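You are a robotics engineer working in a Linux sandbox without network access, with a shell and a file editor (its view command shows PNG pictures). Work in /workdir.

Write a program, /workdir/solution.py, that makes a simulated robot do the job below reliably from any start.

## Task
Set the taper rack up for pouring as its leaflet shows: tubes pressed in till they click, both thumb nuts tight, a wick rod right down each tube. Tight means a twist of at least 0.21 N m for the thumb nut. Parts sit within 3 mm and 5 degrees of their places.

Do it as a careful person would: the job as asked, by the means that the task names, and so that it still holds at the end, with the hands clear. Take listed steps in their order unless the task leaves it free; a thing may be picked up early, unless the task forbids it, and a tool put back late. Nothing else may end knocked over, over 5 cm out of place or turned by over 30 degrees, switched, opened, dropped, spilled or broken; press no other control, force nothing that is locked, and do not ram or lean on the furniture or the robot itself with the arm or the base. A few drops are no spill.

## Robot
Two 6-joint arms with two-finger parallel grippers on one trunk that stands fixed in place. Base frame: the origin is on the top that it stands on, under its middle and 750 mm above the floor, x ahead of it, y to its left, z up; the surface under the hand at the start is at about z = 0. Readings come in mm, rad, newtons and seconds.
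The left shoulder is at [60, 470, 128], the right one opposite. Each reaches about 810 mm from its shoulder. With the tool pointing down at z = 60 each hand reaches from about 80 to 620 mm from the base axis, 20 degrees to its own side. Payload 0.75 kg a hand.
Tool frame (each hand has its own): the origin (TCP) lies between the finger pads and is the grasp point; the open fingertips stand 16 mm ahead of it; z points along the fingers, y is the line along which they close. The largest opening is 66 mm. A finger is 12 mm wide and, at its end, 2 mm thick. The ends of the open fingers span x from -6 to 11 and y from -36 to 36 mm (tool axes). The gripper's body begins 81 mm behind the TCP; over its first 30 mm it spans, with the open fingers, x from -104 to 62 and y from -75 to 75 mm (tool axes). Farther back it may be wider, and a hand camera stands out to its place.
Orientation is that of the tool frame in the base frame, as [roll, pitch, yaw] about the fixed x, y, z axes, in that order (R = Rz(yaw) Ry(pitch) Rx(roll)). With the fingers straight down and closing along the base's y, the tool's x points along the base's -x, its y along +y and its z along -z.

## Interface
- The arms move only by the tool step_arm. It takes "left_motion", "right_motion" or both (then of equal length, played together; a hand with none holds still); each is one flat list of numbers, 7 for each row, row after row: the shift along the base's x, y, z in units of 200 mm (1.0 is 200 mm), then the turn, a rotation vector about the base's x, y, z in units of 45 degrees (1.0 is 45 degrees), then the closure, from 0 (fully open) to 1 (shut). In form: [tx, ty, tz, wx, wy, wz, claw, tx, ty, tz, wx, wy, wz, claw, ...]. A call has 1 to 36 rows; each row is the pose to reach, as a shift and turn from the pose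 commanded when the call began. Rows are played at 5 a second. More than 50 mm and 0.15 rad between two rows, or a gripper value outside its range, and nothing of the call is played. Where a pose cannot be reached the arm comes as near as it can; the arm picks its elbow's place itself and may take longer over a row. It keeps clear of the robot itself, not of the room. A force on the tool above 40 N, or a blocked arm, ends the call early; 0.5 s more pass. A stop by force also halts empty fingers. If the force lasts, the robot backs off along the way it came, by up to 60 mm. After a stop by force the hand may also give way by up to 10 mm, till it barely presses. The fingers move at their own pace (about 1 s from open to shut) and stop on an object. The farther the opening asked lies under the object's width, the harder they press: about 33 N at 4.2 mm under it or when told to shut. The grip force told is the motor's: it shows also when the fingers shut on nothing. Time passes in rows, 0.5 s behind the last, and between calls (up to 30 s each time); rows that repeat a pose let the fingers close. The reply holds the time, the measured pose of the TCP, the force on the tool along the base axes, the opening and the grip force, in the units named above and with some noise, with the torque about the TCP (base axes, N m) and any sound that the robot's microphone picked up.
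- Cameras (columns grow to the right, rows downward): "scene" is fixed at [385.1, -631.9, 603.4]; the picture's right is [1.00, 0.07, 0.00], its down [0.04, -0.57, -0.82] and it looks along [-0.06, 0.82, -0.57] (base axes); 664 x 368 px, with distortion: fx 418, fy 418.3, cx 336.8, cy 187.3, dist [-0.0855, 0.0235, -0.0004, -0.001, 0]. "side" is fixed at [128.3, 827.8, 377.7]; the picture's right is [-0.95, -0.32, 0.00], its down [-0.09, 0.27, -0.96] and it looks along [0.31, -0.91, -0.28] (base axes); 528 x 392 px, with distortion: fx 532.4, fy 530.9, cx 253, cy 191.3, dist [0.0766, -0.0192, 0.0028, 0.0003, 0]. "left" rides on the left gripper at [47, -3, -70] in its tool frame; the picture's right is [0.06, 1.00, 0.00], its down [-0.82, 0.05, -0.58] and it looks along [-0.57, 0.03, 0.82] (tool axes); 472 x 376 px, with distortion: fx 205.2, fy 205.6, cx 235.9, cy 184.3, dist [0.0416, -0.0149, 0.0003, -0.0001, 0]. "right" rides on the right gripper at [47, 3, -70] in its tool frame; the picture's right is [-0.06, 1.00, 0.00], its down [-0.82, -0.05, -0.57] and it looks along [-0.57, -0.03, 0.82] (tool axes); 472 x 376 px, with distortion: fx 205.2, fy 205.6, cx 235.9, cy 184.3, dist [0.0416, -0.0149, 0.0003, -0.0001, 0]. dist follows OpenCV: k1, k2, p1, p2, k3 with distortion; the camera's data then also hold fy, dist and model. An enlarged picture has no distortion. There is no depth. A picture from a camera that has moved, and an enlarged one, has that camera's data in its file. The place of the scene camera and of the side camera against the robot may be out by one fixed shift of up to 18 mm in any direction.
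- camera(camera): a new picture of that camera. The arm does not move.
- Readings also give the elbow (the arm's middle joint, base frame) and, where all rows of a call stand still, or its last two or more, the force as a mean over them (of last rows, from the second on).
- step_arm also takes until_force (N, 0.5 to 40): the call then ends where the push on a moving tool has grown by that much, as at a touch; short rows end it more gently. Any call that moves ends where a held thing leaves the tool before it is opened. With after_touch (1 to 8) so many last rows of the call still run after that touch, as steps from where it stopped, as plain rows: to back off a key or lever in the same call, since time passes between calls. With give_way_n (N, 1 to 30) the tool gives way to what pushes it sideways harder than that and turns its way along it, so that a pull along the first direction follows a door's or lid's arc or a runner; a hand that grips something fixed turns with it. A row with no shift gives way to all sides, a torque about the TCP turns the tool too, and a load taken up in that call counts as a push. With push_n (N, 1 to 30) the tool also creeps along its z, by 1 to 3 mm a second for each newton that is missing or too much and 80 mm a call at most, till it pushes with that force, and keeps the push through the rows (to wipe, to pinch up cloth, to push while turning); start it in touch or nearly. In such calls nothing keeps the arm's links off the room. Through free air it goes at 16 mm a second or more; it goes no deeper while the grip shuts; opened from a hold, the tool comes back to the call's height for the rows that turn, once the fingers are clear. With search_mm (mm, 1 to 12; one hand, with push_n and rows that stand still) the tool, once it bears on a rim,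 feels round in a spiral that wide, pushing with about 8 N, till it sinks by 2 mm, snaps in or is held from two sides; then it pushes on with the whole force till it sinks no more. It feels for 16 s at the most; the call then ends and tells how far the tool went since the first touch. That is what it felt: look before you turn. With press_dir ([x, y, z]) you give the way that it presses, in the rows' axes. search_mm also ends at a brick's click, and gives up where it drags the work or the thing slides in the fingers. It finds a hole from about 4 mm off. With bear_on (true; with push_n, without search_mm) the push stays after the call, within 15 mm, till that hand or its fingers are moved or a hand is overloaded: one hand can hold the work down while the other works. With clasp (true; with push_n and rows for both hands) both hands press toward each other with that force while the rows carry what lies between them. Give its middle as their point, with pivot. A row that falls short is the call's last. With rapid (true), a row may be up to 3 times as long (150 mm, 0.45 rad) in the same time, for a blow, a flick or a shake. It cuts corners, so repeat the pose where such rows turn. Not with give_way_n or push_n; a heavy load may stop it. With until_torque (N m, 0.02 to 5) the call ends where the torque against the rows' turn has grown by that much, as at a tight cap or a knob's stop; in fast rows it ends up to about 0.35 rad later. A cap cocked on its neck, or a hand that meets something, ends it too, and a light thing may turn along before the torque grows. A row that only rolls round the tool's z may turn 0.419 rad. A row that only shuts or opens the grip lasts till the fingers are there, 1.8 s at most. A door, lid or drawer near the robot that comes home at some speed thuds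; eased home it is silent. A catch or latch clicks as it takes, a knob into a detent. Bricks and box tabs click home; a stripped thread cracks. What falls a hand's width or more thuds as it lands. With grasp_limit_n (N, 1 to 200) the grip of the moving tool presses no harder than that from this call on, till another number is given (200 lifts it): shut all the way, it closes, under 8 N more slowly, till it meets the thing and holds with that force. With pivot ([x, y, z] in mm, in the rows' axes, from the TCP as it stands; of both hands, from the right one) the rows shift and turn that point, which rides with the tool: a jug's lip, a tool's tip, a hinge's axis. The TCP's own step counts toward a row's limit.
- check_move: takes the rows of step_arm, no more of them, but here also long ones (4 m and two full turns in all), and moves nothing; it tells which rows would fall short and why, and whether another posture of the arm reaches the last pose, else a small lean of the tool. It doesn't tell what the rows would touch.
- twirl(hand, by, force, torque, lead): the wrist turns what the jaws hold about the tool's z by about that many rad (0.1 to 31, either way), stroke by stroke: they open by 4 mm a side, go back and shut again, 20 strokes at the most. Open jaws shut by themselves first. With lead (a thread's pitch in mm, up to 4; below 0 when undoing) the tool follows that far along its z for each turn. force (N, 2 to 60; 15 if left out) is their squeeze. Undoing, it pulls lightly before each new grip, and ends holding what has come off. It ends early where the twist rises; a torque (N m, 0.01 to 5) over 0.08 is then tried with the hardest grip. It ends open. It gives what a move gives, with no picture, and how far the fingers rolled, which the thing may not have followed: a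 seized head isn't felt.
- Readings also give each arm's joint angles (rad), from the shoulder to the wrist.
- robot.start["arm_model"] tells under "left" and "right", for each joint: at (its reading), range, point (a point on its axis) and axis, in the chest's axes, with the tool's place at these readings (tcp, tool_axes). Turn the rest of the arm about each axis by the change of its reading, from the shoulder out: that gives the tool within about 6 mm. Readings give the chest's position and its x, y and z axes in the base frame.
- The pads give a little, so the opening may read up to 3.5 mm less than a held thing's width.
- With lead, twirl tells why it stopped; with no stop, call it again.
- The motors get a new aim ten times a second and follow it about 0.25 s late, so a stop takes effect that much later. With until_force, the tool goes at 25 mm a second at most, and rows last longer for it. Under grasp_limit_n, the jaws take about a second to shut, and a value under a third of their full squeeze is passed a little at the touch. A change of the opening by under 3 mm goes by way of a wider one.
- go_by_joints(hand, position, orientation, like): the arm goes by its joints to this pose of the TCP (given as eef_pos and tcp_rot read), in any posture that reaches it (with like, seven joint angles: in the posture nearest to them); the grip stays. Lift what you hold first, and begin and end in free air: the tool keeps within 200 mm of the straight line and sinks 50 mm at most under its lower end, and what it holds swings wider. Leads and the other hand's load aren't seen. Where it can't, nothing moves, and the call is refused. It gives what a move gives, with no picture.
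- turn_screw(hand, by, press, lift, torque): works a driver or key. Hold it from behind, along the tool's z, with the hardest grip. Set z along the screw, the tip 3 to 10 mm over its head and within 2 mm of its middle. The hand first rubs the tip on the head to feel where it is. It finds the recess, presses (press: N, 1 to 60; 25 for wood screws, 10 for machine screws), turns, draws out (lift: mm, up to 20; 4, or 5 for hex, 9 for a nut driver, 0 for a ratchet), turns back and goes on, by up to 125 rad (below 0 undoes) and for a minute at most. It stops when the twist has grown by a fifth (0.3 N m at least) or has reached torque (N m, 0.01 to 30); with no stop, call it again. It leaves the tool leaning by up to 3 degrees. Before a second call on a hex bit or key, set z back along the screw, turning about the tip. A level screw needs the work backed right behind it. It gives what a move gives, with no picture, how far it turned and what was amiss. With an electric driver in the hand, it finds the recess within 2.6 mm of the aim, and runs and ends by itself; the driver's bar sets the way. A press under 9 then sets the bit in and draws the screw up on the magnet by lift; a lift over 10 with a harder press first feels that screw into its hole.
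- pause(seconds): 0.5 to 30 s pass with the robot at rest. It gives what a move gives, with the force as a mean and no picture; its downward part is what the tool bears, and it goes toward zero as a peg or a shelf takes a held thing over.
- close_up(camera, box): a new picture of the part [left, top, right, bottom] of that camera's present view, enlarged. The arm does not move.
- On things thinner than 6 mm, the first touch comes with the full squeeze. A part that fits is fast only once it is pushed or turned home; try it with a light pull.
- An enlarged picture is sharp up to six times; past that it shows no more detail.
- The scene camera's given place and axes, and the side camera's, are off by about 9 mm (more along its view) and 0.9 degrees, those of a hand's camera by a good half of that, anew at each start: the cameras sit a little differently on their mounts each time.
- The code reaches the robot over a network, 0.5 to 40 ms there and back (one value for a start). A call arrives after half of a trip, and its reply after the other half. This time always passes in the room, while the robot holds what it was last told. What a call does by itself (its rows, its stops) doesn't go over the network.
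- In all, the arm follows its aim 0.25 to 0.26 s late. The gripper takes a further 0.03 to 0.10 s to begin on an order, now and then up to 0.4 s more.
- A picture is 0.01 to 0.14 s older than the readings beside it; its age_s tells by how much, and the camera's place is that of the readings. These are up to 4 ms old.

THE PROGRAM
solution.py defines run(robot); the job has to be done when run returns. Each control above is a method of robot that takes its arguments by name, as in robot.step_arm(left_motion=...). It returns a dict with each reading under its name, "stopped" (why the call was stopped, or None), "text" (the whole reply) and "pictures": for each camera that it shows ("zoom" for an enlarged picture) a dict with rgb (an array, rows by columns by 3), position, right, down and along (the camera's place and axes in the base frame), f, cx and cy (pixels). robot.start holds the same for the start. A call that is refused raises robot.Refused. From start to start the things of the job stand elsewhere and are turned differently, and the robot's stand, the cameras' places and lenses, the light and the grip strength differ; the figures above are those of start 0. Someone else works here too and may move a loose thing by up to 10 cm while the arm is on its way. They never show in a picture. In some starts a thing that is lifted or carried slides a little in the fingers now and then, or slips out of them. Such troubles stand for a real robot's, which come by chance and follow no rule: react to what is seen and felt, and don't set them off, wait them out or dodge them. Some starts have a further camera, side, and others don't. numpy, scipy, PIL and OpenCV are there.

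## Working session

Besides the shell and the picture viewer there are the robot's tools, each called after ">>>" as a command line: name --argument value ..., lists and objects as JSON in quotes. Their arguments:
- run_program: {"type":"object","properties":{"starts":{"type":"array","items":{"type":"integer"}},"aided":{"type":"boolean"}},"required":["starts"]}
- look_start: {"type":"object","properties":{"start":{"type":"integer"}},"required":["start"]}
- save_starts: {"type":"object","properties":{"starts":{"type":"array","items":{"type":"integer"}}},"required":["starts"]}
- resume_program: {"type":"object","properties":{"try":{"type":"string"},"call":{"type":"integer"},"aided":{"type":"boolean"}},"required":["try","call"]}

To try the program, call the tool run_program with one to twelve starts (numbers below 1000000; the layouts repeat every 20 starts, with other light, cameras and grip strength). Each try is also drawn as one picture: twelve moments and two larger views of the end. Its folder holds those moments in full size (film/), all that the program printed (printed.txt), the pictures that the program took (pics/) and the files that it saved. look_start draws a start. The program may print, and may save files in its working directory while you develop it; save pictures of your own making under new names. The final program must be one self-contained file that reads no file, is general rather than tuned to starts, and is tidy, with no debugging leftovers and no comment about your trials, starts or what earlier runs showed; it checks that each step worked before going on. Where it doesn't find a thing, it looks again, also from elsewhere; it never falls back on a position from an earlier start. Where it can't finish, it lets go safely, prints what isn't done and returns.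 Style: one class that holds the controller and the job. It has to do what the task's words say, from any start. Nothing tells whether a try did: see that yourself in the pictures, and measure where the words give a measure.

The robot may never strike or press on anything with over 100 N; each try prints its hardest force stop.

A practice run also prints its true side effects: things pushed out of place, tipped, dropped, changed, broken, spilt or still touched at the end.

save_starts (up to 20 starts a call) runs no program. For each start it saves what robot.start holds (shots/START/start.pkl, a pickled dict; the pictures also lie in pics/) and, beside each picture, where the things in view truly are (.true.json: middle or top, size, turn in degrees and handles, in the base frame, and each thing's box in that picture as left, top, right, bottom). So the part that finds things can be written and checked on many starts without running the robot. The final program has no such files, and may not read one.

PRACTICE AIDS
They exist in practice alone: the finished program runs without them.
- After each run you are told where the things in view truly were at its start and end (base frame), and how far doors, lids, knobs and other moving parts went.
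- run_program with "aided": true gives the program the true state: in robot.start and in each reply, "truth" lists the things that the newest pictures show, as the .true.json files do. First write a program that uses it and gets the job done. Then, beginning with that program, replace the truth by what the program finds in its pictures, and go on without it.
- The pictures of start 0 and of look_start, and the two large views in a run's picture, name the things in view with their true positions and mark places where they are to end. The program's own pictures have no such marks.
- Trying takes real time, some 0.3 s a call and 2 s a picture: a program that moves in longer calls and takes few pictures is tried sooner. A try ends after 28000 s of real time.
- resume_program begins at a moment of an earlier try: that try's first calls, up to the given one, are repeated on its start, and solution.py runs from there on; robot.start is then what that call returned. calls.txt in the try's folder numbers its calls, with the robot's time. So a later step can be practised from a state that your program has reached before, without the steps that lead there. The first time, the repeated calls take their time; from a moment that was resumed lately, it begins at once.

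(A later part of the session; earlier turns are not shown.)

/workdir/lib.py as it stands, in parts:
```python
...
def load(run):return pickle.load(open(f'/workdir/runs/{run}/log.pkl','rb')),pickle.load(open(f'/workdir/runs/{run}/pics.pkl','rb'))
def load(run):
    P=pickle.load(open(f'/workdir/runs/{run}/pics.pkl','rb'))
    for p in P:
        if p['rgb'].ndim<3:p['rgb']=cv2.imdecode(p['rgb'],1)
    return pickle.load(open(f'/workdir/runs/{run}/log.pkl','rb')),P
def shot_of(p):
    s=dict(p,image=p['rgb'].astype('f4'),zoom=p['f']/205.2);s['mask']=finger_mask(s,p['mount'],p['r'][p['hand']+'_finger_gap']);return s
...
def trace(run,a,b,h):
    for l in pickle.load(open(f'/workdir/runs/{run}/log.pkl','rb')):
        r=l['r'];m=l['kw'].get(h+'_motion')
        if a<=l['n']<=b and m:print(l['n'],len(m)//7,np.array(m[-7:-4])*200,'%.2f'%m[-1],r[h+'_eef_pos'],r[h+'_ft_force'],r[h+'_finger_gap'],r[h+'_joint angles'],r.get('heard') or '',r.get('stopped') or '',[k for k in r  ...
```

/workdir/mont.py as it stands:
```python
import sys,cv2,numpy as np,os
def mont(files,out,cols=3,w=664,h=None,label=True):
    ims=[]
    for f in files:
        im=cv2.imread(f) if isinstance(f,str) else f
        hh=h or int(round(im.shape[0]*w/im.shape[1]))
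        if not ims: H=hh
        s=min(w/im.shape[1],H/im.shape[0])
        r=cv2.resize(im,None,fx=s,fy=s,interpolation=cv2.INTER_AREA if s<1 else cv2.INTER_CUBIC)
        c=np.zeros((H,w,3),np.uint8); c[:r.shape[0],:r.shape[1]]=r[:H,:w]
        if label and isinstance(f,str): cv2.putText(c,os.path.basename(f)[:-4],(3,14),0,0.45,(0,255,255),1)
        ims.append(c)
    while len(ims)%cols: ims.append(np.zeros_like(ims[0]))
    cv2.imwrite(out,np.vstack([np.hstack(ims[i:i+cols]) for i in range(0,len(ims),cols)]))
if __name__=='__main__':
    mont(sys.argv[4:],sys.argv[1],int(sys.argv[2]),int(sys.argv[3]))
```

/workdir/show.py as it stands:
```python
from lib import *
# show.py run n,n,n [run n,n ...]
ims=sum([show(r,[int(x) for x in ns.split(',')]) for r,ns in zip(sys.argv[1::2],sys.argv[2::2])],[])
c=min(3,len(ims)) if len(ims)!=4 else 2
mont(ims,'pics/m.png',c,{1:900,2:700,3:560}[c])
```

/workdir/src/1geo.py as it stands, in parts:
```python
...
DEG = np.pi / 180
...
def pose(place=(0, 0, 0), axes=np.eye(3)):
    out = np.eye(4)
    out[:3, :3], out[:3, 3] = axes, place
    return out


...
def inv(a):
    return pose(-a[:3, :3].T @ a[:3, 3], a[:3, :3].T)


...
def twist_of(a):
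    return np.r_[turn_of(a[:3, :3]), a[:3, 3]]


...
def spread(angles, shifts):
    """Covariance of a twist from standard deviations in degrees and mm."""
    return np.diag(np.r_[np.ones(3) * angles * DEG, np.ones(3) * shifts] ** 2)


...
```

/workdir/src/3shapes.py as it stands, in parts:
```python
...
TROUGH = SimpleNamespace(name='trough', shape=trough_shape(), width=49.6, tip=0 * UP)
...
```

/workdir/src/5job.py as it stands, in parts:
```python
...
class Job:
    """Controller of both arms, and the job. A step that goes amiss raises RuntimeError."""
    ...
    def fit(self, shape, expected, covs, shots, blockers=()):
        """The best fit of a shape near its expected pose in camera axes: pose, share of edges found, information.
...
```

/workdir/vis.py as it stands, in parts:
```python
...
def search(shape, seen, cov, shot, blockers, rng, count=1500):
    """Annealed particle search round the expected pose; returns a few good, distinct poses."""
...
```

View /workdir/pics/m.png

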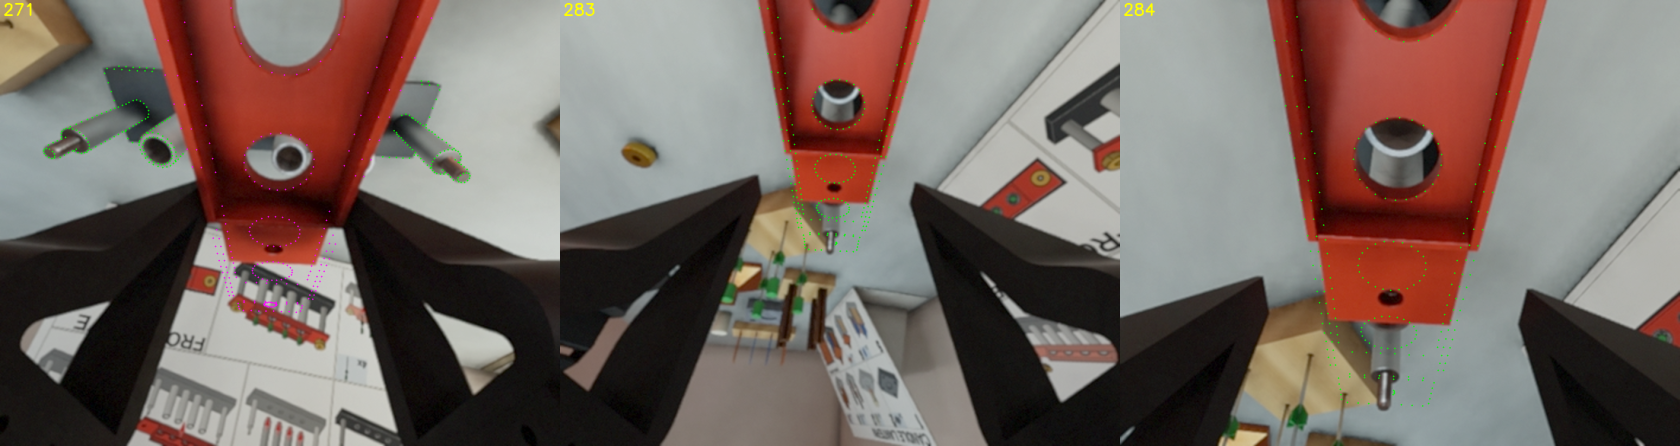

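```bash
cd /workdir; export OMP_NUM_THREADS=1 OPENBLAS_NUM_THREADS=1; cat > z1.py <<'E'
from lib import *
import os
class O: rng=np.random.default_rng(0)
U6=np.r_[[1/DEG]*3,1,1,1]
for run in sys.argv[1:]:
    L,P=load(run);F=pickle.load(open(f'runs/{run}/fits.pkl','rb'));S={p['n']:p for p in P};k=0
    for f in F:
        if f['who'] in('check_load','spot') and len(f['shape'][0])==len(TROUGH.shape[0]) and len(f['shape'][1])==len(TROUGH.shape[1]):
            k+=1
            if k>7:break
            sh=[shot_of(S[n]) for n in f['ns']];t=time.time()
            g=Job.fit(O,f['shape'],f['expected'],f['cov']+[f['cov'][0]+spread(0,(45,0,0))],sh,f['blockers'])
            print(run,f['who'],f['ns'],'%.2f'%f['share'],twist_of(inv(f['expected'])@f['seen'])*U6,'-> %.2f'%g[1],twist_of(inv(f['expected'])@g[0])*U6,'%.1fs'%(time.time()-t))
E
python3 z1.py 040_start121 040_start122 040_start128 040_start132 040_start125 040_start139
```

```text
040_start121 spot [263, 264] 0.71 [-0.57 -0.16  0.2   0.8  -0.68  0.54] -> 0.71 [-0.56 -0.17  0.19  0.81 -0.68  0.56] 0.8s
040_start121 check_load [271] 0.42 [ 0.16  0.38  0.21 -4.07  0.21  1.25] -> 0.44 [ 0.13  0.14  0.22 -4.78  0.2   1.  ] 0.5s
040_start121 spot [284, 283] 0.43 [-0.03 -5.4   0.37 -4.92 -0.38 10.03] -> 0.44 [-0.13 -5.21  0.41 -4.98 -0.43 10.12] 0.6s
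040_start121 spot [288, 287] 0.37 [-2.55 -1.53 -0.17  2.38 -0.22  2.58] -> 0.50 [-1.13 -1.88 -0.74 33.86 -0.49 12.94] 0.5s
040_start121 spot [362, 361] 0.38 [-1.65 -2.13  0.01  2.62 -0.28  2.66] -> 0.50 [-0.68 -2.23 -0.49 34.   -0.47 13.07] 0.5s
040_start121 spot [438, 437] 0.44 [-0.04 -5.87  0.15  8.29 -0.16 10.98] -> 0.52 [-0.94 -2.09 -0.59 33.86 -0.63 13.  ] 0.6s
040_start121 spot [518, 517] 0.44 [-1.69 -4.24 -0.6  -5.24 -0.12  9.79] -> 0.52 [-1.04 -2.81 -0.44 34.37 -0.23 13.64] 0.6s
040_start122 spot [171, 172] 0.79 [ 0.07  0.11  0.11  0.05 -0.18 -0.25] -> 0.79 [ 0.07  0.11  0.11  0.05 -0.18 -0.25] 0.7s
040_start122 spot [185, 184] 0.50 [ -5.01  -1.61   0.34  -4.44   4.57 -21.76] -> 0.53 [ -5.71  -2.07   0.4   -5.36   4.42 -22.17] 0.5s
040_start122 spot [188, 189] 0.35 [-0.05  0.24  0.07 -3.55  3.86  0.68] -> 0.32 [-0.11  0.37  0.27 -1.58  3.68  0.25] 0.6s
040_start122 spot [194, 193] 0.55 [ -0.53  -1.     0.04  -0.03   6.97 -13.18] -> 0.54 [ -1.02  -3.09   0.22  -4.17   6.85 -13.81] 0.5s
040_start122 spot [197, 198] 0.38 [ 0.12 -0.02  0.08 -1.22  0.3  -0.12] -> 0.44 [  -0.01    0.44   -0.86 -342.53    2.39    2.64] 0.7s
040_start122 spot [203, 202] 0.53 [ -1.88  -1.5    0.13  -1.74   6.56 -14.73] -> 0.56 [ -0.86  -1.21   0.07  -0.17   6.88 -13.22] 0.5s
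040_start122 spot [206, 207] 0.35 [ 0.03  0.17  0.11  0.16  0.7  -0.06] -> 0.35 [ 0.03  0.17  0.11  0.16  0.7  -0.06] 0.8s
040_start128 spot [219, 220] 0.81 [-0.13  0.11 -0.02  0.16  0.05 -0.06] -> 0.81 [-0.13  0.11 -0.02  0.16  0.05 -0.06] 0.6s
040_start128 spot [233, 232] 0.49 [ -3.88  -1.67   0.02   2.62   8.88 -18.79] -> 0.48 [ -3.15  -0.9   -0.09 -22.98   7.56 -24.02] 0.6s
040_start128 spot [246, 247] 0.80 [-0.35  0.09 -0.01 -0.25 -0.21 -0.17] -> 0.80 [-0.35  0.09 -0.01 -0.25 -0.21 -0.17] 0.6s
040_start128 spot [258, 257] 0.30 [-0.87 -1.95  0.14 -0.56 -6.98 -4.97] -> 0.49 [ -6.06  -5.01   0.12  26.23   7.51 -25.47] 0.5s
040_start128 spot [271, 272] 0.81 [-0.35  0.07 -0.   -0.46  0.09 -0.27] -> 0.81 [-0.35  0.07  0.   -0.46  0.09 -0.26] 0.6s
040_start128 check_load [280] 0.74 [-0.01 -0.11 -0.06 -0.14  0.08  0.23] -> 0.74 [-0.01 -0.11 -0.06 -0.14  0.08  0.23] 0.4s
040_start128 spot [293, 292] 0.82 [ 0.05  0.04  0.03 -0.5  -0.01 -0.01] -> 0.82 [ 0.05  0.04  0.03 -0.51 -0.01 -0.01] 0.5s
040_start132 spot [374, 375] 0.69 [-0.23 -0.12  0.08  1.07  0.02  0.14] -> 0.69 [-0.23 -0.12  0.08  1.08  0.01  0.14] 0.7s
040_start132 spot [383, 382] 0.51 [ -0.42   1.39   0.35   0.8    7.17 -23.46] -> 0.54 [ -0.32  -0.78   0.44  -4.08   7.08 -25.18] 0.6s
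040_start132 spot [386, 387] 0.35 [-0.06 -0.23 -0.24  0.64 -0.49  0.12] -> 0.35 [-0.06 -0.23 -0.24  0.64 -0.49  0.12] 0.8s
040_start132 spot [392, 391] 0.50 [ -0.54  -5.14   0.6   -7.52   7.98 -24.33] -> 0.51 [ -0.86  -0.02   0.45   1.39   8.02 -21.5 ] 0.5s
040_start132 spot [395, 396] 0.30 [ 0.18  0.12 -0.57 -0.02  4.28  0.99] -> 0.32 [ 0.04  0.45  0.91 -0.59  5.32  0.88] 0.7s
040_start132 spot [401, 400] 0.52 [ -1.11  -1.47   0.56   2.18   8.35 -23.13] -> 0.51 [ -1.16  -0.8    0.47   1.98   8.35 -22.91] 0.5s
040_start132 spot [404, 405] 0.34 [-0.15  0.02  0.18  0.34 -0.31  0.9 ] -> 0.34 [-0.15  0.02  0.18  0.34 -0.31  0.9 ] 0.6s
040_start125 spot [161, 162] 0.78 [-0.12 -0.04 -0.01  0.41  0.15 -0.59] -> 0.78 [-0.11 -0.04 -0.01  0.41  0.15 -0.57] 0.6s
040_start125 check_load [169] 0.74 [ 0.11  0.17 -0.11  0.08  0.14  0.25] -> 0.74 [ 0.11  0.17 -0.11  0.08  0.14  0.25] 0.4s
040_start125 spot [181, 180] 0.84 [-0.33  0.08 -0.02 -0.14  0.16  0.23] -> 0.84 [-0.35  0.09 -0.02 -0.14  0.15  0.2 ] 0.4s
040_start139 spot [246, 247] 0.71 [-0.15 -0.17  0.09  0.41 -0.05  0.32] -> 0.71 [-0.15 -0.17  0.1   0.41 -0.05  0.32] 0.6s
040_start139 spot [258, 257] 0.34 [-1.76 -0.79 -0.01 -0.61 -0.98  0.74] -> 0.34 [-1.76 -0.79 -0.01 -0.61 -0.98  0.74] 0.5s
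040_start139 spot [271, 272] 0.70 [-0.24 -0.22  0.14  0.69 -0.08 -0.02] -> 0.70 [-0.24 -0.22  0.14  0.69 -0.08 -0.02] 0.6s
040_start139 check_load [280] 0.64 [ 0.    0.04  0.02 -1.22  0.13 -3.2 ] -> 0.64 [ 0.02  0.03  0.02 -1.21  0.14 -3.18] 0.4s
040_start139 spot [293, 292] 0.80 [ 0.18 -0.1   0.29  0.15  0.33 -0.11] -> 0.80 [ 0.18 -0.1   0.29  0.15  0.33 -0.11] 0.4s
```

```bash
cd /workdir; grep -h "  load " runs/03[0-9]*/out.txt runs/040*/out.txt | awk '{print $4}' | sort -n | awk '{a[int($1*20)/20]++} END{for(k in a) print k, a[k]}' | sort -n; grep  "  load 0\.[0-4]" runs/03[0-9]*/out.txt runs/040*/out.txt | cut -c1-200 | head -40
```

```text
0.4 1
0.55 3
0.6 8
0.65 44
0.7 127
0.75 115
0.8 99
0.85 88
0.9 6
runs/040_start121/out.txt:#272 t445   load 0.42 [ 0.16  0.38  0.21 -4.07  0.21  1.25] tip [ 5.09  0.21 19.96] lean 16.4
```

```bash
cd /workdir; export OMP_NUM_THREADS=1 OPENBLAS_NUM_THREADS=1; cat > z2.py <<'E'
from lib import *
class O: rng=np.random.default_rng(0)
U6=np.r_[[1/DEG]*3,1,1,1]
for run in sys.argv[1:]:
    L,P=load(run);F=pickle.load(open(f'runs/{run}/fits.pkl','rb'));S={p['n']:p for p in P};k=0
    for f in F:
        if f['who'] in('check_load','spot') and len(f['shape'][0])==len(TROUGH.shape[0]) and len(f['shape'][1])==len(TROUGH.shape[1]):
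            k+=1
            if k>4:break
            sh=[shot_of(S[n]) for n in f['ns']];t=time.time();o=[]
            for x in range(-80,81,20):
                g=Job.fit(O,f['shape'],f['expected']@pose((x,0,0)),[f['cov'][-1]+spread(0,(7,0,0))],sh,f['blockers'])
                o.append('%.0f:%.2f'%(twist_of(inv(f['expected'])@g[0])[3],g[1]))
            print(run,f['who'],f['ns'],'%.2f'%f['share'],*o,'%.1fs'%(time.time()-t))
E
python3 z2.py 040_start121 040_start122 040_start125 040_start139 040_start131 040_start134
```

```text
040_start121 spot [263, 264] 0.71 -39:0.51 -39:0.51 -39:0.51 1:0.70 1:0.71 1:0.71 1:0.70 1:0.70 1:0.70 2.0s
040_start121 check_load [271] 0.42 -80:0.36 -60:0.39 -39:0.37 -14:0.40 1:0.38 21:0.40 35:0.45 75:0.72 75:0.72 1.2s
040_start121 spot [284, 283] 0.43 -79:0.29 -60:0.33 -38:0.30 -20:0.34 -5:0.42 20:0.41 35:0.49 75:0.75 75:0.75 1.8s
040_start121 spot [288, 287] 0.37 -67:0.35 -41:0.38 -21:0.36 -4:0.41 2:0.37 34:0.50 34:0.50 75:0.74 75:0.74 1.8s
040_start122 spot [171, 172] 0.79 -40:0.60 -40:0.60 -40:0.61 -40:0.61 0:0.79 0:0.79 0:0.79 0:0.79 40:0.72 1.8s
040_start122 spot [185, 184] 0.50 -69:0.43 -51:0.48 -26:0.50 -19:0.51 -7:0.56 14:0.54 34:0.58 61:0.56 79:0.54 2.1s
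040_start122 spot [188, 189] 0.35 -168:0.39 -138:0.38 -140:0.37 -45:0.39 -46:0.38 19:0.37 2:0.33 59:0.36 80:0.37 1.9s
040_start122 spot [194, 193] 0.55 -73:0.46 -71:0.43 -26:0.51 -26:0.51 -9:0.55 22:0.55 38:0.57 49:0.59 53:0.52 2.0s
040_start125 spot [161, 162] 0.78 0:0.78 0:0.78 0:0.78 0:0.78 0:0.78 0:0.78 0:0.78 0:0.78 40:0.70 1.7s
040_start125 check_load [169] 0.74 -80:0.43 -60:0.45 -40:0.51 -20:0.53 0:0.74 0:0.74 0:0.75 40:0.63 80:0.63 1.0s
040_start125 spot [181, 180] 0.84 -81:0.47 -40:0.59 -40:0.58 -0:0.84 -0:0.84 -0:0.84 40:0.72 40:0.71 57:0.64 1.7s
040_start139 spot [246, 247] 0.71 -40:0.48 0:0.71 -39:0.48 -20:0.48 0:0.71 0:0.71 0:0.71 0:0.71 40:0.59 1.9s
040_start139 spot [258, 257] 0.34 -62:0.30 -61:0.28 -46:0.25 -3:0.36 -11:0.35 18:0.35 39:0.33 59:0.34 78:0.38 2.0s
040_start139 spot [271, 272] 0.70 -39:0.46 -39:0.46 -39:0.47 -19:0.50 1:0.70 1:0.70 1:0.70 1:0.70 41:0.58 2.0s
040_start139 check_load [280] 0.64 -66:0.37 -67:0.38 -40:0.41 -40:0.41 -1:0.63 -1:0.63 -1:0.63 39:0.51 40:0.44 1.2s
040_start131 spot [202, 203] 0.84 -40:0.69 0:0.83 0:0.84 -40:0.69 0:0.83 0:0.84 0:0.84 0:0.84 0:0.83 1.9s
040_start131 check_load [210] 0.74 -80:0.45 -60:0.45 -40:0.49 -0:0.74 0:0.73 0:0.73 40:0.60 40:0.60 40:0.59 1.2s
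040_start131 spot [223, 222] 0.88 -61:0.52 -60:0.53 -40:0.62 0:0.88 0:0.88 0:0.88 40:0.78 40:0.78 57:0.68 1.9s
040_start134 spot [245, 246] 0.81 -39:0.63 -39:0.63 -39:0.63 -19:0.62 1:0.80 1:0.81 1:0.81 1:0.81 41:0.73 2.0s
040_start134 spot [259, 258] 0.58 -71:0.53 -44:0.38 -47:0.50 -22:0.54 2:0.49 21:0.57 43:0.56 49:0.50 61:0.47 2.4s
040_start134 spot [262, 263] 0.45 -173:0.46 -167:0.42 -153:0.44 -169:0.41 -162:0.43 20:0.40 5:0.42 26:0.43 4:0.38 2.0s
040_start134 spot [268, 267] 0.54 -70:0.54 -49:0.38 -42:0.35 -24:0.53 -5:0.48 20:0.50 44:0.56 44:0.50 79:0.55 2.2s
```

```bash
cd /workdir; python3 - <<'E'
import glob,re
for f in sorted(glob.glob('runs/0[234]*/out.txt')):
    for l in open(f):
        m=re.search(r'  load (\S+) \[([^\]]*)\]',l)
        if m:
            v=[float(x) for x in m[2].split()]
            if max(map(abs,v[3:]))>7:print(f[5:-8],l.strip()[:150])
E
```

```text
020_start8 #103 t182   load 0.83 [ -0.36   0.34   0.     1.18   1.68 -25.7 ] tip [  3.08   0.16 106.08] lean -0.1
021_start8 #111 t204   load 0.82 [ -0.45   0.59   0.     1.05   1.34 -28.09] tip [  1.09   0.28 108.49] lean -0.3
024_start8 #99 t179   load 0.83 [ -0.05   0.56   0.     1.08   1.73 -26.85] tip [  1.21  -0.17 107.17] lean -0.3
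025_start18 #120 t229   load 0.82 [ -0.29  -0.32   0.    -0.35   0.27 -14.7 ] tip [-1.32  0.38 93.2 ] lean -0.5
031_start25 #144 t292   load 0.65 [-16.2    2.99  -0.1    1.03  15.18 -19.24] tip [-11.29  -4.52  97.74] lean -16.0
031_start38 #101 t193   load 0.85 [ -0.37  -0.32   0.     0.12  -0.02 -12.6 ] tip [-0.34 -0.49 94.06] lean -0.2
032_start20 #125 t204   load 0.80 [ -0.47   0.49   0.    -0.43   0.54 -12.99] tip [-0.02 -0.49 91.53] lean -0.2
032_start25 #106 t176   load 0.84 [ -0.01   0.9    0.     0.71  -0.79 -26.29] tip [  0.65  -1.02 107.04] lean 0.8
033_start102 #82 t130   load 0.83 [ -0.22  -0.35   0.    -1.36   0.6  -24.24] tip [ 10.88   0.84 104.84] lean 4.8
033_start106 #157 t237   load 0.87 [ -0.23  -0.74  -0.    -0.09  -0.2  -16.85] tip [ 7.79  0.72 96.63] lean 4.6
033_start110 #105 t162   load 0.77 [  0.12  -0.26  -0.    -0.4    2.23 -20.96] tip [ 10.47  -0.13 100.56] lean 5.1
```

```bash
cd /workdir; grep -v "  spot" runs/040_start136/out.txt | cut -c1-200 | grep -v "scan\|plan_grip" | tail -75
```

```text
#148 t232 locate left rack True 0.80 [358.28 163.17 105.1 ] moved [-0.03  0.12 -0.02 -0.51 -0.29 -0.07]
seat tube -20 None
seat tube 20 None
seat tube 60 None
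#157 t236 locate left tube block True 0.92 [369.53 433.77  10.19] moved [-0.01  0.06 -0.01 -0.53 -0.25 -0.22]
#165 t253   confirm (array([262.58, 325.08,  12.79]), array([-0.71,  0.7 , -0.01]))
#171 t265   settle 2 [ 0.55 -0.86  1.01] stretch 234 tilt 5
#173 t268   grasp miss [ 0.3  -0.05 -0.47 -1.24  0.35  0.38] held [16.37 -0.09  5.  ]
#174 t270   lift 45 [ 0.15 -0.15  0.28 -0.09  1.04 45.13] gap 21.1 grip 32.9 F [ 0.8 -0.3 -3.1]
#174 t270   set_down left [252.53 194.71  17.48] [ 0.02 -0.09 -1.  ]
#177 t278    step_arm STOP stopped in row 5 (left hand): the held thing left the tool HEARD thud
Trying again: the tube has left the fingers.
#177 t278 ===== set_tube
#180 t283 locate left rack True 0.78 [358.15 163.23 105.08] moved [-0.05  0.11  0.01 -0.35 -0.06  0.06]
seat tube -20 None
seat tube 20 None
seat tube 60 None
#189 t287 locate left tube block True 0.93 [369.49 434.13  10.14] moved [ 0.    0.12 -0.01 -0.05  0.25 -0.07]
#197 t305   confirm (array([276.19, 162.15,  12.41]), array([ 0.15,  0.99, -0.01]))
#202 t316   settle 1 [-0.38 -0.15  0.59] stretch 401 tilt 5
#204 t319   grasp miss [-0.16  0.21 -0.03 -1.3   1.03 -0.07] held [75.25 -0.03 -0.29]
#205 t321   lift 45 [ 0.33 -0.14  0.    1.46  0.53 43.47] gap 21.2 grip 32.6 F [ 0.2 -1.2 -2.8]
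#205 t321   set_down left [265.02 106.97  17.83] [ 0.02 -0.09 -1.  ]
#212 t340   settle 4 [ 0.55  1.19 -0.34] stretch 412 tilt 5
#213 t343    step_arm STOP stopped in row 12 (left hand): until_force HEARD None
#213 t343   sink (28, 5) [ -0.78   1.43 -13.63] F [-0.1 -0.3  1.1] latched 1
#215 t347   lift 45 [-0.07 -0.47  0.19  2.29 -1.49 50.64] gap 36.0 grip 0.0 F [ 0.5 -0.7 -2.2]
#215 t347   down at [250.88 183.24  12.17] [-0.19  0.98  0.  ]
#224 t363   confirm (array([260.65, 136.11,  12.47]), array([-0.19,  0.98, -0.01]))
Trying again: the tube is no longer where it was seen.
#230 t376 ===== set_tube
#233 t381 locate left rack True 0.80 [357.8  163.48 105.09] moved [-0.06  0.1   0.   -0.18 -0.    0.03]
seat tube -20 None
seat tube 20 None
seat tube 60 None
#242 t386 locate left tube block True 0.90 [369.25 434.17  10.16] moved [ 0.    0.19  0.   -0.42 -0.03 -0.08]
#250 t404   confirm (array([222.73,  50.51,  13.01]), array([-0.07,  1.  ,  0.  ]))
#257 t422   settle 3 [ 0.63  0.18 -0.89] stretch 335 tilt 35
#259 t425   grasp miss [ 0.18 -0.15  0.2  -0.34  0.65 -0.67] held [-19.28  -0.09  -7.04]
#260 t428   lift 45 [ 0.02 -0.13 -0.52 -1.17  0.59 44.91] gap 20.6 grip 32.6 F [ 0.8 -1.2 -3.3]
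#265 t440   lean 55.2 -> 54.8 centre [296.17  89.5  205.13] tilt 2.7
#270 t452 locate left rack True 0.81 [355.54 162.25 105.2 ] moved [-0.41 -0.12 -0.17 -2.56  1.38  1.45]
#270 t452   load 0.78 [-0.68  1.21 -0.    1.51  0.3   0.27] tip [59.32 -0.42 47.48] lean 56.1
#275 t464   settle 4 [-0.48 -0.33  0.02] stretch 301 tilt 56
#276 t466    step_arm STOP stopped in row 8 (left hand): until_force HEARD None
#276 t466   sink (26, 9) [ 0.77  0.67 -7.25] F [ 2.5 -2.6 -1. ] latched 1
#277 t468   sink (8, 12) [-0.65  0.35 -0.5 ] F [-1.3  1.3  1.2] latched 1
Trying again: the tube does not click in.
#278 t470 ===== set_tube
#282 t476   lean 56.1 -> 55.1 centre [294.55  89.19 209.85] tilt 2.3
#287 t488 locate left rack True 0.82 [355.19 162.15 105.17] moved [-0.04 -0.01 -0.05 -0.08  0.27  0.17]
#287 t488   load 0.79 [-0.36  2.22 -0.    1.49  0.29 -1.24] tip [60.75 -0.51 47.3 ] lean 57.3
#291 t498   settle 3 [-0.36  0.14 -0.65] stretch 297 tilt 57
#292 t500    step_arm STOP stopped in row 9 (left hand): until_force HEARD None
#292 t500   sink (26, 9) [ 2.66 -1.66 -3.38] F [ 0.2 -1.4  1.9] latched 1
#293 t502   sink (8, 12) [ 0.75 -2.34 -0.08] F [-2.   0.9  7.1] latched 1
Trying again: the tube does not click in.
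#294 t504 ===== set_tube
#298 t510   lean 57.3 -> 56.3 centre [298.6   89.96 207.68] tilt 2.0
#303 t522 locate left rack True 0.81 [355.2  162.4  105.19] moved [-0.07  0.05  0.04  0.01 -0.33  0.51]
#303 t522   load 0.80 [ 0.06  2.24 -0.    1.   -0.1  -2.05] tip [63.03 -0.24 47.24] lean 58.5
#311 t541   settle 7 [-0.03  0.38  0.27] stretch 296 tilt 59
#312 t543    step_arm STOP stopped in row 9 (left hand): until_force HEARD None
#312 t543   sink (26, 9) [ 0.59 -0.76 -4.48] F [ 1.4 -2.1  1.4] latched 1
#313 t545   sink (8, 12) [-0.14 -0.17 -0.04] F [-2.2  2.   6.5] latched 1
Giving up: the tube does not click in.
#314 t546 ===== finish
#314 t546   set_down left [242.93  75.9   18.36] [-0.22  0.47 -0.85]
#317 t554    step_arm STOP stopped in row 3 (left hand): until_force HEARD None
#319 t558   settle 2 [-0.47  0.94 -0.8 ] stretch 544 tilt 31
#320 t562    step_arm STOP stopped in row 13 (left hand): until_force HEARD None
#320 t562   sink (28, 5) [  0.08   0.04 -13.39] F [ 1.3 -3.1  1.2] latched 1
#322 t565   lift 45 [ 0.02 -0.13  0.1   0.57 -0.09 47.7 ] gap 36.0 grip 0.0 F [-0.2 -0.7 -2.8]
#322 t565   down at [250.22  61.04  11.55] [ 0.43 -0.9  -0.  ]
Not done: 3 tubes to click in, 1 trough to put on, 2 nuts to tighten, 4 rods to put in.
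```

```bash
cd /workdir; python3 - <<'E'
import glob,re
n=0;two=0
for f in sorted(glob.glob('runs/0[34]*/out.txt')+glob.glob('runs/02[5-9]*/out.txt')):
    L=[l.strip() for l in open(f)]
    for i,l in enumerate(L):
        if 'sink (26, 9)' in l:
            ld=[x for x in L[:i] if '  load ' in x][-1];st=[x for x in L[:i] if '  settle ' in x][-1]
            lean=float(ld.split('lean')[-1]);nx=[x for x in L[i+1:i+4] if 'sink (8' in x];fail=any('does not click' in x for x in L[i+1:i+5])
            n+=1
            if lean>25 or nx:print(f[5:-8],l.split()[0],'lean',lean,st[st.index('stretch'):],l[l.index('9)')+2:],'|',nx[0][nx[0].index('12)')+3:] if nx else '', 'FAIL' if fail else '')
print(n)
E
python3 -c "
from lib import *
trace('040_start136',274,277,'left');trace('040_start136',291,293,'left')" | cut -c1-230
```

```text
031_start25 #189 lean -15.1 stretch 534 tilt 16  [-0.6   1.5  -0.27] F [-2.9  4.4 -1.4] latched 2 |  [ 1.2  -2.39 -1.06] F [-1.2  1.   5.6] latched 3 FAIL
033_start104 #127 lean 56.2 stretch 374 tilt 56  [ -0.53  -0.61 -15.61] F [-0.4 -0.8  2.9] latched 2 |  
033_start115 #140 lean 50.8 stretch 347 tilt 51  [  0.94  -0.22 -15.05] F [-0.8  0.4  1.6] latched 1 |  
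033_start117 #177 lean 50.2 stretch 369 tilt 50  [  0.34  -0.95 -15.  ] F [ 1.3 -1.6  0.4] latched 3 |  
037_start61 #85 lean 25.7 stretch 545 tilt 26  [  0.48  -0.07 -15.78] F [ 0.9 -1.8 -5.6] latched 1 |  
040_start128 #210 lean 56.8 stretch 321 tilt 57  [ 0.2   0.4  -1.51] F [ 5.2 -6.9 -1.6] latched 4 |  
040_start131 #193 lean 50.1 stretch 293 tilt 50  [ -0.19  -1.03 -16.51] F [1.8 0.2 0.6] latched 4 |  
040_start132 #365 lean 52.1 stretch 355 tilt 52  [  0.32  -0.   -15.46] F [-0.3 -0.5  2.9] latched 4 |  
040_start134 #177 lean 49.4 stretch 537 tilt 49  [  0.55   0.74 -16.3 ] F [-1.4  1.7 -0.7] latched 2 |  
040_start136 #276 lean 56.1 stretch 301 tilt 56  [ 0.77  0.67 -7.25] F [ 2.5 -2.6 -1. ] latched 1 |  [-0.65  0.35 -0.5 ] F [-1.3  1.3  1.2] latched 1 FAIL
040_start136 #292 lean 57.3 stretch 297 tilt 57  [ 2.66 -1.66 -3.38] F [ 0.2 -1.4  1.9] latched 1 |  [ 0.75 -2.34 -0.08] F [-2.   0.9  7.1] latched 1 FAIL
040_start136 #312 lean 58.5 stretch 296 tilt 59  [ 0.59 -0.76 -4.48] F [ 1.4 -2.1  1.4] latched 1 |  [-0.14 -0.17 -0.04] F [-2.2  2.   6.5] latched 1 FAIL
214
274 8 [-1.1  -1.88 -0.17] 1.00 [356.2, 153.3, 98.9] [0.1, -0.2, 0.3] 20.0 [1.028, 0.051, 0.0, 2.3, -1.726, 0.475, 2.131]   []
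275 8 [ 0.55 -0.15 -0.97] 1.00 [356.5, 152.7, 97.3] [-0.1, 0.3, 0.0] 20.0 [1.03, 0.058, 0.0, 2.299, -1.738, 0.478, 2.143]   []
276 18 [  0.   0. -26.] 1.00 [357.4, 153.6, 90.1] [2.5, -2.6, -1.0] 20.0 [1.028, 0.077, 0.0, 2.307, -1.785, 0.485, 2.19]  stopped in row 8 (left hand): the force on the tool changed by as much as was asked; the commanded pose now 
277 6 [ 0.  0. -8.] 1.00 [356.7, 153.9, 89.6] [-1.3, 1.3, 1.2] 19.9 [1.028, 0.075, 0.0, 2.307, -1.773, 0.482, 2.178]   []
291 8 [ 0.12 -0.6   0.43] 1.00 [356.1, 153.9, 97.6] [-0.1, -0.3, 1.4] 19.9 [1.031, 0.056, 0.0, 2.318, -1.812, 0.492, 2.211]   []
292 18 [  0.   0. -26.] 1.00 [359.1, 152.6, 94.3] [0.2, -1.4, 1.9] 19.9 [1.028, 0.077, 0.0, 2.321, -1.892, 0.51, 2.29]  stopped in row 9 (left hand): the force on the tool changed by as much as was asked; the commanded pose now li
293 6 [ 0.  0. -8.] 1.00 [360.1, 150.4, 94.3] [-2.0, 0.9, 7.1] 19.9 [1.028, 0.084, 0.0, 2.321, -1.937, 0.517, 2.337]   []
```

```bash
cd /workdir; export OMP_NUM_THREADS=1 OPENBLAS_NUM_THREADS=1; python3 show.py 040_start136 265,269,270,282,286,287
```

```text
(no output)
```

View /workdir/pics/m.png

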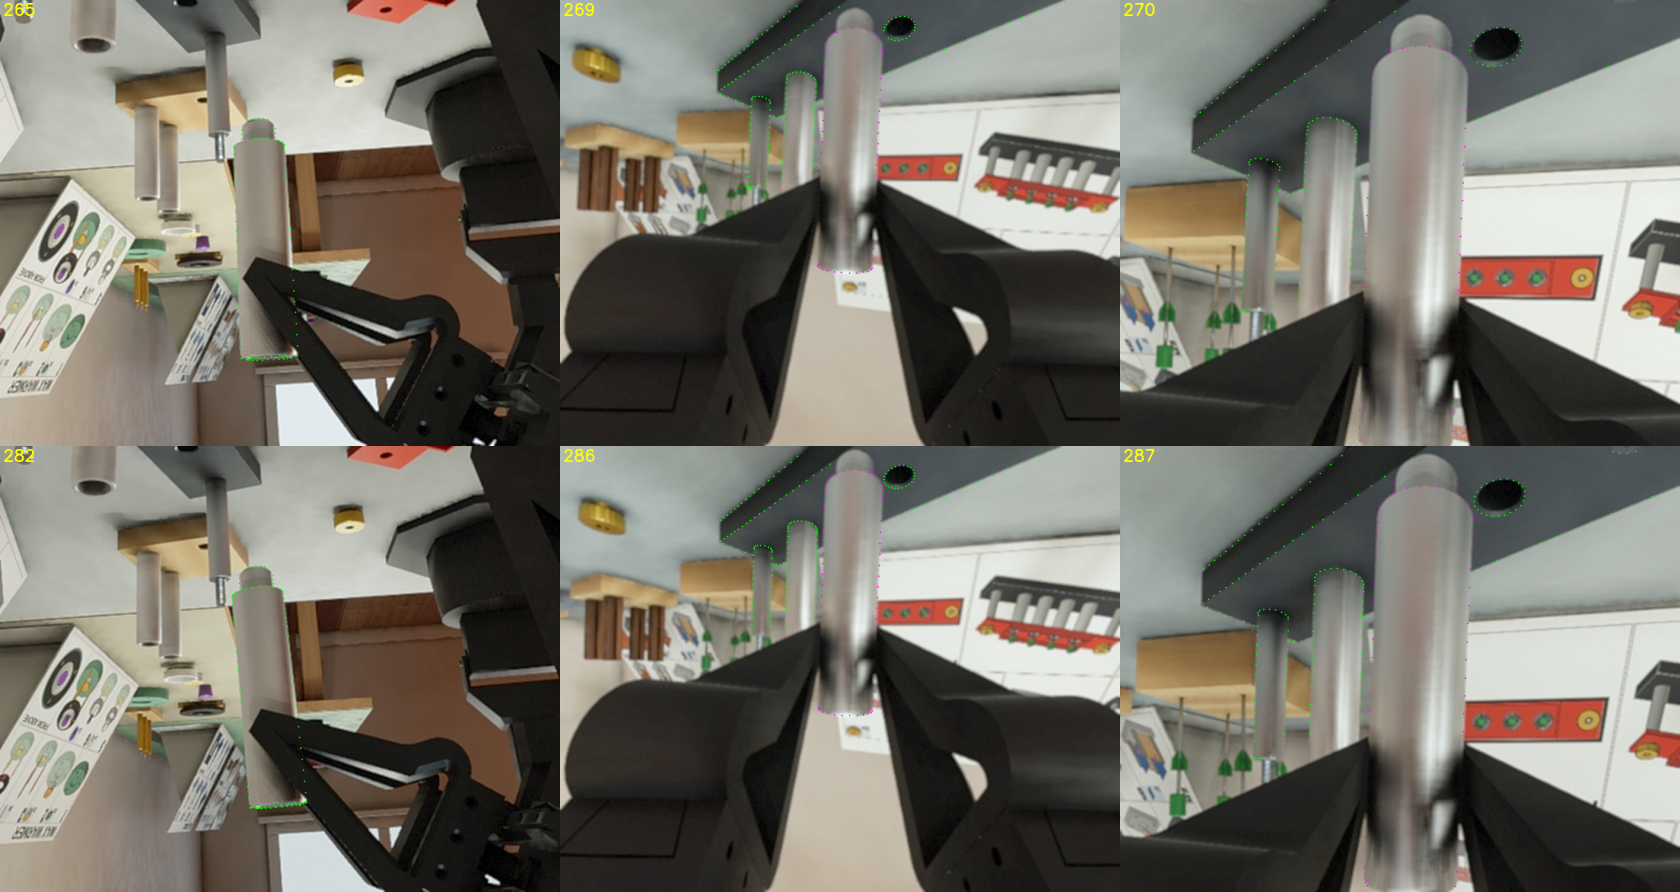

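```bash
cd /workdir; grep -v "  spot\|over stud" runs/040_start124/out.txt | cut -c1-210 | sed -n '/^#2[89][0-9]/,$p' | head -110
```

```text
#280 t456   true_up [-0.22  0.07 -2.68]
#283 t464   settle 1 [-0.49  0.03 -0.4 ] stretch 486 tilt 0
#286 t467    step_arm STOP stopped in row 3 (left hand): the torque grew by the amount asked HEARD None
#286 t467    stroke 0.8 roll 16 [] F [-0.7  0.3  0.9] M [-0.06 -0.01 -0.04] gap 27.0
#288 t470   lift 45 [ 0.04  0.21  0.27  0.45 -0.44 42.78] gap 41.9 grip 0.0 F [ 1.3 -0.5 -2.4]
twist [0.38] None
seat nut 115 [-0.3  0.2 -0.1]
#290 t470 ===== set_nut
#294 t476 locate right nut True 0.76 [ 263.74 -121.41    0.02] moved [ 0.08 -0.01  0.06 -0.61 -0.29  1.09]
#298 t481   settle 1 [ 0.02 -0.26 -0.46] stretch 423 tilt 0
#300 t485   grasp miss [-0.31  0.13 -0.09  0.45 -1.96 -0.28] held [-1.67  0.09 20.32]
forced drop nut [ 265. -121.   45.]
Trying again: the nut has left the fingers.
#305 t492 ===== set_nut
#309 t498   scan nut [ 266.8 -121.6    0. ] (350, 150) 8.1s 0.39 [ 266. -118.    6.] [-0.01 -0.02  1.  ]; 0.32 [ 266. -119.    9.] [-0. -0. -1.];
#313 t506   scan nut [ 266.47 -118.39    5.63] (230, 25) 9.2s 0.37 [ 268. -119.   11.] [ 0.01 -0.01  1.  ];
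#313 t506   confirm (array([ 266.92, -119.3 ,   11.44]), array([ 0.02, -0.  ,  1.  ]))
#316 t511 locate right nut True 0.77 [ 266.28 -119.92   -0.  ] moved [ 0.06 -0.04 -0.   -0.23 -0.35  0.51]
Trying again: the nut is no longer where it was seen.
#322 t519 ===== set_nut
#325 t522 locate right nut False 0.00 [ 266.28 -119.92   -0.  ] moved [0. 0. 0. 0. 0. 0.]
#329 t526 locate right nut True 0.67 [338.34 -88.74  -0.  ] moved [ 0.03 -0.01  0.    2.5   1.42  0.14]
#332 t527 locate right nut True 0.76 [338.74 -88.33   0.05] moved [ 0.07 -0.01  0.08  0.49  0.66  0.07]
Trying again: the hand met something in its way.
#338 t538    step_arm STOP None HEARD pop
#339 t540    step_arm STOP None HEARD pop
#339 t540 ===== set_nut
#342 t544 locate right nut True 0.77 [338.16 -88.75   0.11] moved [ 0.04  0.02  0.1  -0.68 -0.34  0.02]
#349 t556   settle 3 [-0.85  0.09  0.65] stretch 427 tilt 30
#351 t559   grasp miss [-0.07 -0.16 -0.31  3.39 -0.92 -0.6 ] held [10.53  0.   16.69]
#352 t562   lift 45 [ 0.2  -0.01 -0.57  0.11  0.35 47.33] gap 27.1 grip 29.1 F [ 0.7 -0.8 -2.9]
#352 t562   set_down right [230.18  23.24  19.72] [ 0.17  0.48 -0.86]
#356 t576   settle 1 [-0.59  0.04 -1.32] stretch 427 tilt 31
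#357 t579    step_arm STOP stopped in row 13 (right hand): until_force HEARD None
#357 t579   sink (28, 5) [  0.28   0.83 -12.47] F [-0.7  2.1  0.1] latched 2
#359 t582   lift 45 [ 1.09 -0.24  0.03  0.78  3.35 55.38] gap 42.0 grip 0.0 F [ 1.   0.9 -3. ]
#359 t582   down at [229.74  23.75   1.21] [-0.01 -0.01  1.  ]
#363 t586 locate right nut True 0.76 [226.81  22.01  -0.03] moved [ 0.03  0.04  0.02 -3.42 -1.81 -0.05]
#367 t591   settle 1 [ 0.27 -0.73 -2.11] stretch 536 tilt 0
#369 t594   grasp miss [-0.08  0.39  0.01 -0.76  1.22 -0.83] held [-0.45 -0.06 20.46]
#370 t597   lift 45 [-0.02  0.03  0.06  0.58  2.11 48.3 ] gap 26.9 grip 28.9 F [ 0.2  1.3 -2.1]
#375 t603 locate right rack True 0.70 [390.48  80.89  81.94] moved [ 0.65  0.05  0.73 -2.91  1.86 -0.04]
#375 t603   true_up [-0.22  0.79 -0.  ]
#376 t603   load 0.73 [ 0.21  0.02 -0.   -0.02  0.23 -0.81] tip [-0.67  0.03 21.26] lean -0.3
#378 t608   settle 1 [-0.27 -0.06 -1.07] stretch 579 tilt 1
#379 t611    step_arm STOP stopped in row 12 (right hand): until_force HEARD None
#379 t611   sink (14, 6, 0.8) [ 0.64 -0.13 -8.19] F [-2.2 -2.8 -5. ] latched 2
#381 t614    stroke 1.7 roll 160 [] F [-0.3 -0.6 -4.7] M [ 0.13 -0.09  0.04] gap 27.4
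#386 t624    stroke 5.6 roll 160 [] F [4.  6.  0.8] M [-0.08 -0.01 -0.01] gap 26.7
#391 t635    stroke 5.6 roll 160 [] F [2.7 2.1 1.3] M [0.06 0.04 0.04] gap 27.7
#396 t646    stroke 5.6 roll 160 [] F [-0.6  0.  -0.5] M [ 0.05 -0.08  0.03] gap 26.9
#401 t656    stroke 5.6 roll 160 [] F [6.9 9.1 0.5] M [ 0.02 -0.06  0.02] gap 26.8
#406 t668    stroke 5.6 roll 160 [] F [-1.1 -0.6  0.1] M [ 0.12 -0.09 -0.04] gap 27.9
#411 t679    stroke 5.6 roll 160 [] F [ 0.2 -0.2  0.4] M [ 0.09 -0.04  0.  ] gap 26.7
#416 t691    step_arm STOP stopped in row 14 (right hand): the torque grew by the amount asked HEARD None
#416 t691    stroke 5.6 roll 134 [] F [1.4 1.6 5.2] M [-0.09  0.05 -0.05] gap 27.0
#418 t694   lift 45 [ 0.23 -0.22  0.09 -0.43 -0.67 52.3 ] gap 42.2 grip 0.0 F [-3.9 -3.8 -2. ]
#422 t699 locate right rack True 0.69 [390.51  80.59  81.92] moved [ 0.3   0.07 -0.02 -0.61  0.97 -0.03]
seat nut -115 [-0.2  0.3 -2.6]
#424 t699   true_up [-0.1   0.52 -1.57]
#432 t716   settle 6 [0.07 0.74 0.23] stretch 574 tilt 0
#435 t720    step_arm STOP stopped in row 3 (right hand): the torque grew by the amount asked HEARD None
#435 t720    stroke 0.8 roll 104 [] F [-1.1  0.8  2.1] M [-0.01 -0.14 -0.09] gap 26.2
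#437 t723   lift 45 [-0.37  0.38 -0.01  0.44  0.69 40.82] gap 42.5 grip 0.1 F [-3.6 -5.4 -1.5]
twist [0.38] None
seat nut -115 [-0.8  0.5 -0.8]
#439 t723 ===== press_tubes
#443 t730 locate left rack True 0.78 [390.72  81.82  81.7 ] moved [ 0.19  0.17 -0.11  0.86  0.7  -0.11]
#449 t745   settle 4 [ 0.33 -0.03  0.27] stretch 517 tilt 0
#450 t748    step_arm STOP stopped in row 14 (left hand): until_force HEARD None
#450 t748   sink (24, 11) [ -1.65   1.22 -12.27] F [-3.6  1.5 -0.6] latched 2
#451 t750   lift 40 [-0.06 -0.05  0.14  1.16 -0.14 46.07] gap 12.8 grip 0.0 F [ 0.5 -1.4 -2.2]
#454 t754 locate left rack True 0.78 [390.97  81.87  81.63] moved [ 0.17  0.13 -0.02 -0.48  0.58 -0.04]
#460 t768   settle 4 [-0.1   0.02 -0.79] stretch 541 tilt 0
#461 t771    step_arm STOP stopped in row 13 (left hand): until_force HEARD pop
#461 t771   sink (24, 11) [ -0.9    0.53 -11.65] F [-2.8  3.1 -1.5] latched 1
#462 t773   lift 40 [-0.24 -0.43 -0.04  1.97 -1.08 50.38] gap 13.0 grip 0.0 F [-0.3  1.3 -2.1]
#465 t776 locate left rack True 0.78 [390.87  82.05  81.6 ] moved [ 0.17  0.14  0.04 -0.43  0.99  0.1 ]
#475 t798   settle 8 [-0.98  0.32 -0.06] stretch 540 tilt 0
#476 t802    step_arm STOP stopped in row 13 (left hand): until_force HEARD snap
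#476 t802   sink (24, 11) [  0.38  -0.39 -12.4 ] F [0.3 1.  0.5] latched 2
#477 t804   lift 40 [-0.02 -0.05  0.21  0.49 -0.54 50.91] gap 13.3 grip 0.0 F [-0.6  0.4 -1.7]
#480 t806 locate left rack True 0.78 [390.78  82.3   81.57] moved [ 0.1   0.15  0.02 -0.42  0.63  0.19]
#486 t820   settle 4 [ 0.25 -0.13 -1.47] stretch 554 tilt 3
#487 t823    step_arm STOP stopped in row 12 (left hand): until_force HEARD snap
#487 t823   sink (24, 11) [ -1.39   1.04 -10.19] F [-4.8  4.2 -0.8] latched 3
#488 t825    step_arm STOP None HEARD pop
#488 t825   lift 40 [-0.21 -0.16  0.01  1.12 -0.23 44.31] gap 13.0 grip 0.0 F [-2.9  5.  -2.5]
#491 t827 locate left rack True 0.78 [391.04  82.23  81.51] moved [ 0.11  0.12 -0.01 -0.56  0.27  0.03]
#495 t837   settle 2 [ 0.07 -0.21 -0.42] stretch 537 tilt 15
#496 t840    step_arm STOP stopped in row 13 (left hand): until_force HEARD None
#496 t840   sink (24, 11) [-1.03  1.46 -9.7 ] F [-1.5  2.4  0.4] latched 2
#497 t842   lift 40 [-0.29 -0.27  0.07  1.87 -1.21 53.18] gap 13.0 grip 0.0 F [-0.3  1.6 -0.9]
#500 t845 locate left rack True 0.78 [390.93  82.26  81.45] moved [ 0.16  0.04 -0.03 -0.16  0.89  0.03]
#505 t858   settle 3 [ 0.17 -0.29  0.25] stretch 517 tilt 0
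#506 t861    step_arm STOP stopped in row 13 (left hand): until_force HEARD None
#506 t861   sink (24, 11) [ -0.23   0.39 -12.69] F [ 0.7 -0.4  2.8] latched 2
#507 t863   lift 40 [-0.19  0.11  0.26  0.6  -0.12 47.68] gap 12.6 grip 0.1 F [-0.3 -0.3 -2.9]
#510 t867 locate left rack True 0.79 [391.05  82.26  81.46] moved [ 0.14  0.14  0.03 -0.6   0.48 -0.15]
#514 t876   settle 2 [-0.38 -0.31  0.57] stretch 540 tilt 0
#515 t880    step_arm STOP stopped in row 14 (left hand): until_force HEARD None
#515 t880   sink (24, 11) [  0.46   0.91 -12.79] F [ 0.7 -1.8  1.9] latched 2
#516 t882   lift 40 [-0.03 -0.27  0.37  0.88  0.27 50.52] gap 12.6 grip 0.1 F [ 0.   0.7 -1.9]
#519 t884 locate left rack True 0.78 [391.07  82.25  81.49] moved [ 0.09  0.08  0.06 -0.34  0.42 -0.04]
#527 t902   settle 6 [ 0.15  0.57 -1.71] stretch 554 tilt 3
#528 t905    step_arm STOP stopped in row 12 (left hand): until_force HEARD snap
#528 t905   sink (24, 11) [ -0.11  -0.5  -10.51] F [-0.5  0.3  3.2] latched 3
#529 t907    step_arm STOP None HEARD pop
#529 t907   lift 40 [-0.06  0.1   0.16  0.04  1.29 46.09] gap 13.0 grip 0.0 F [-4.   4.6 -2.3]
#532 t909 locate left rack True 0.78 [391.23  82.38  81.47] moved [ 0.15  0.11  0.03 -0.28  0.6   0.71]
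```

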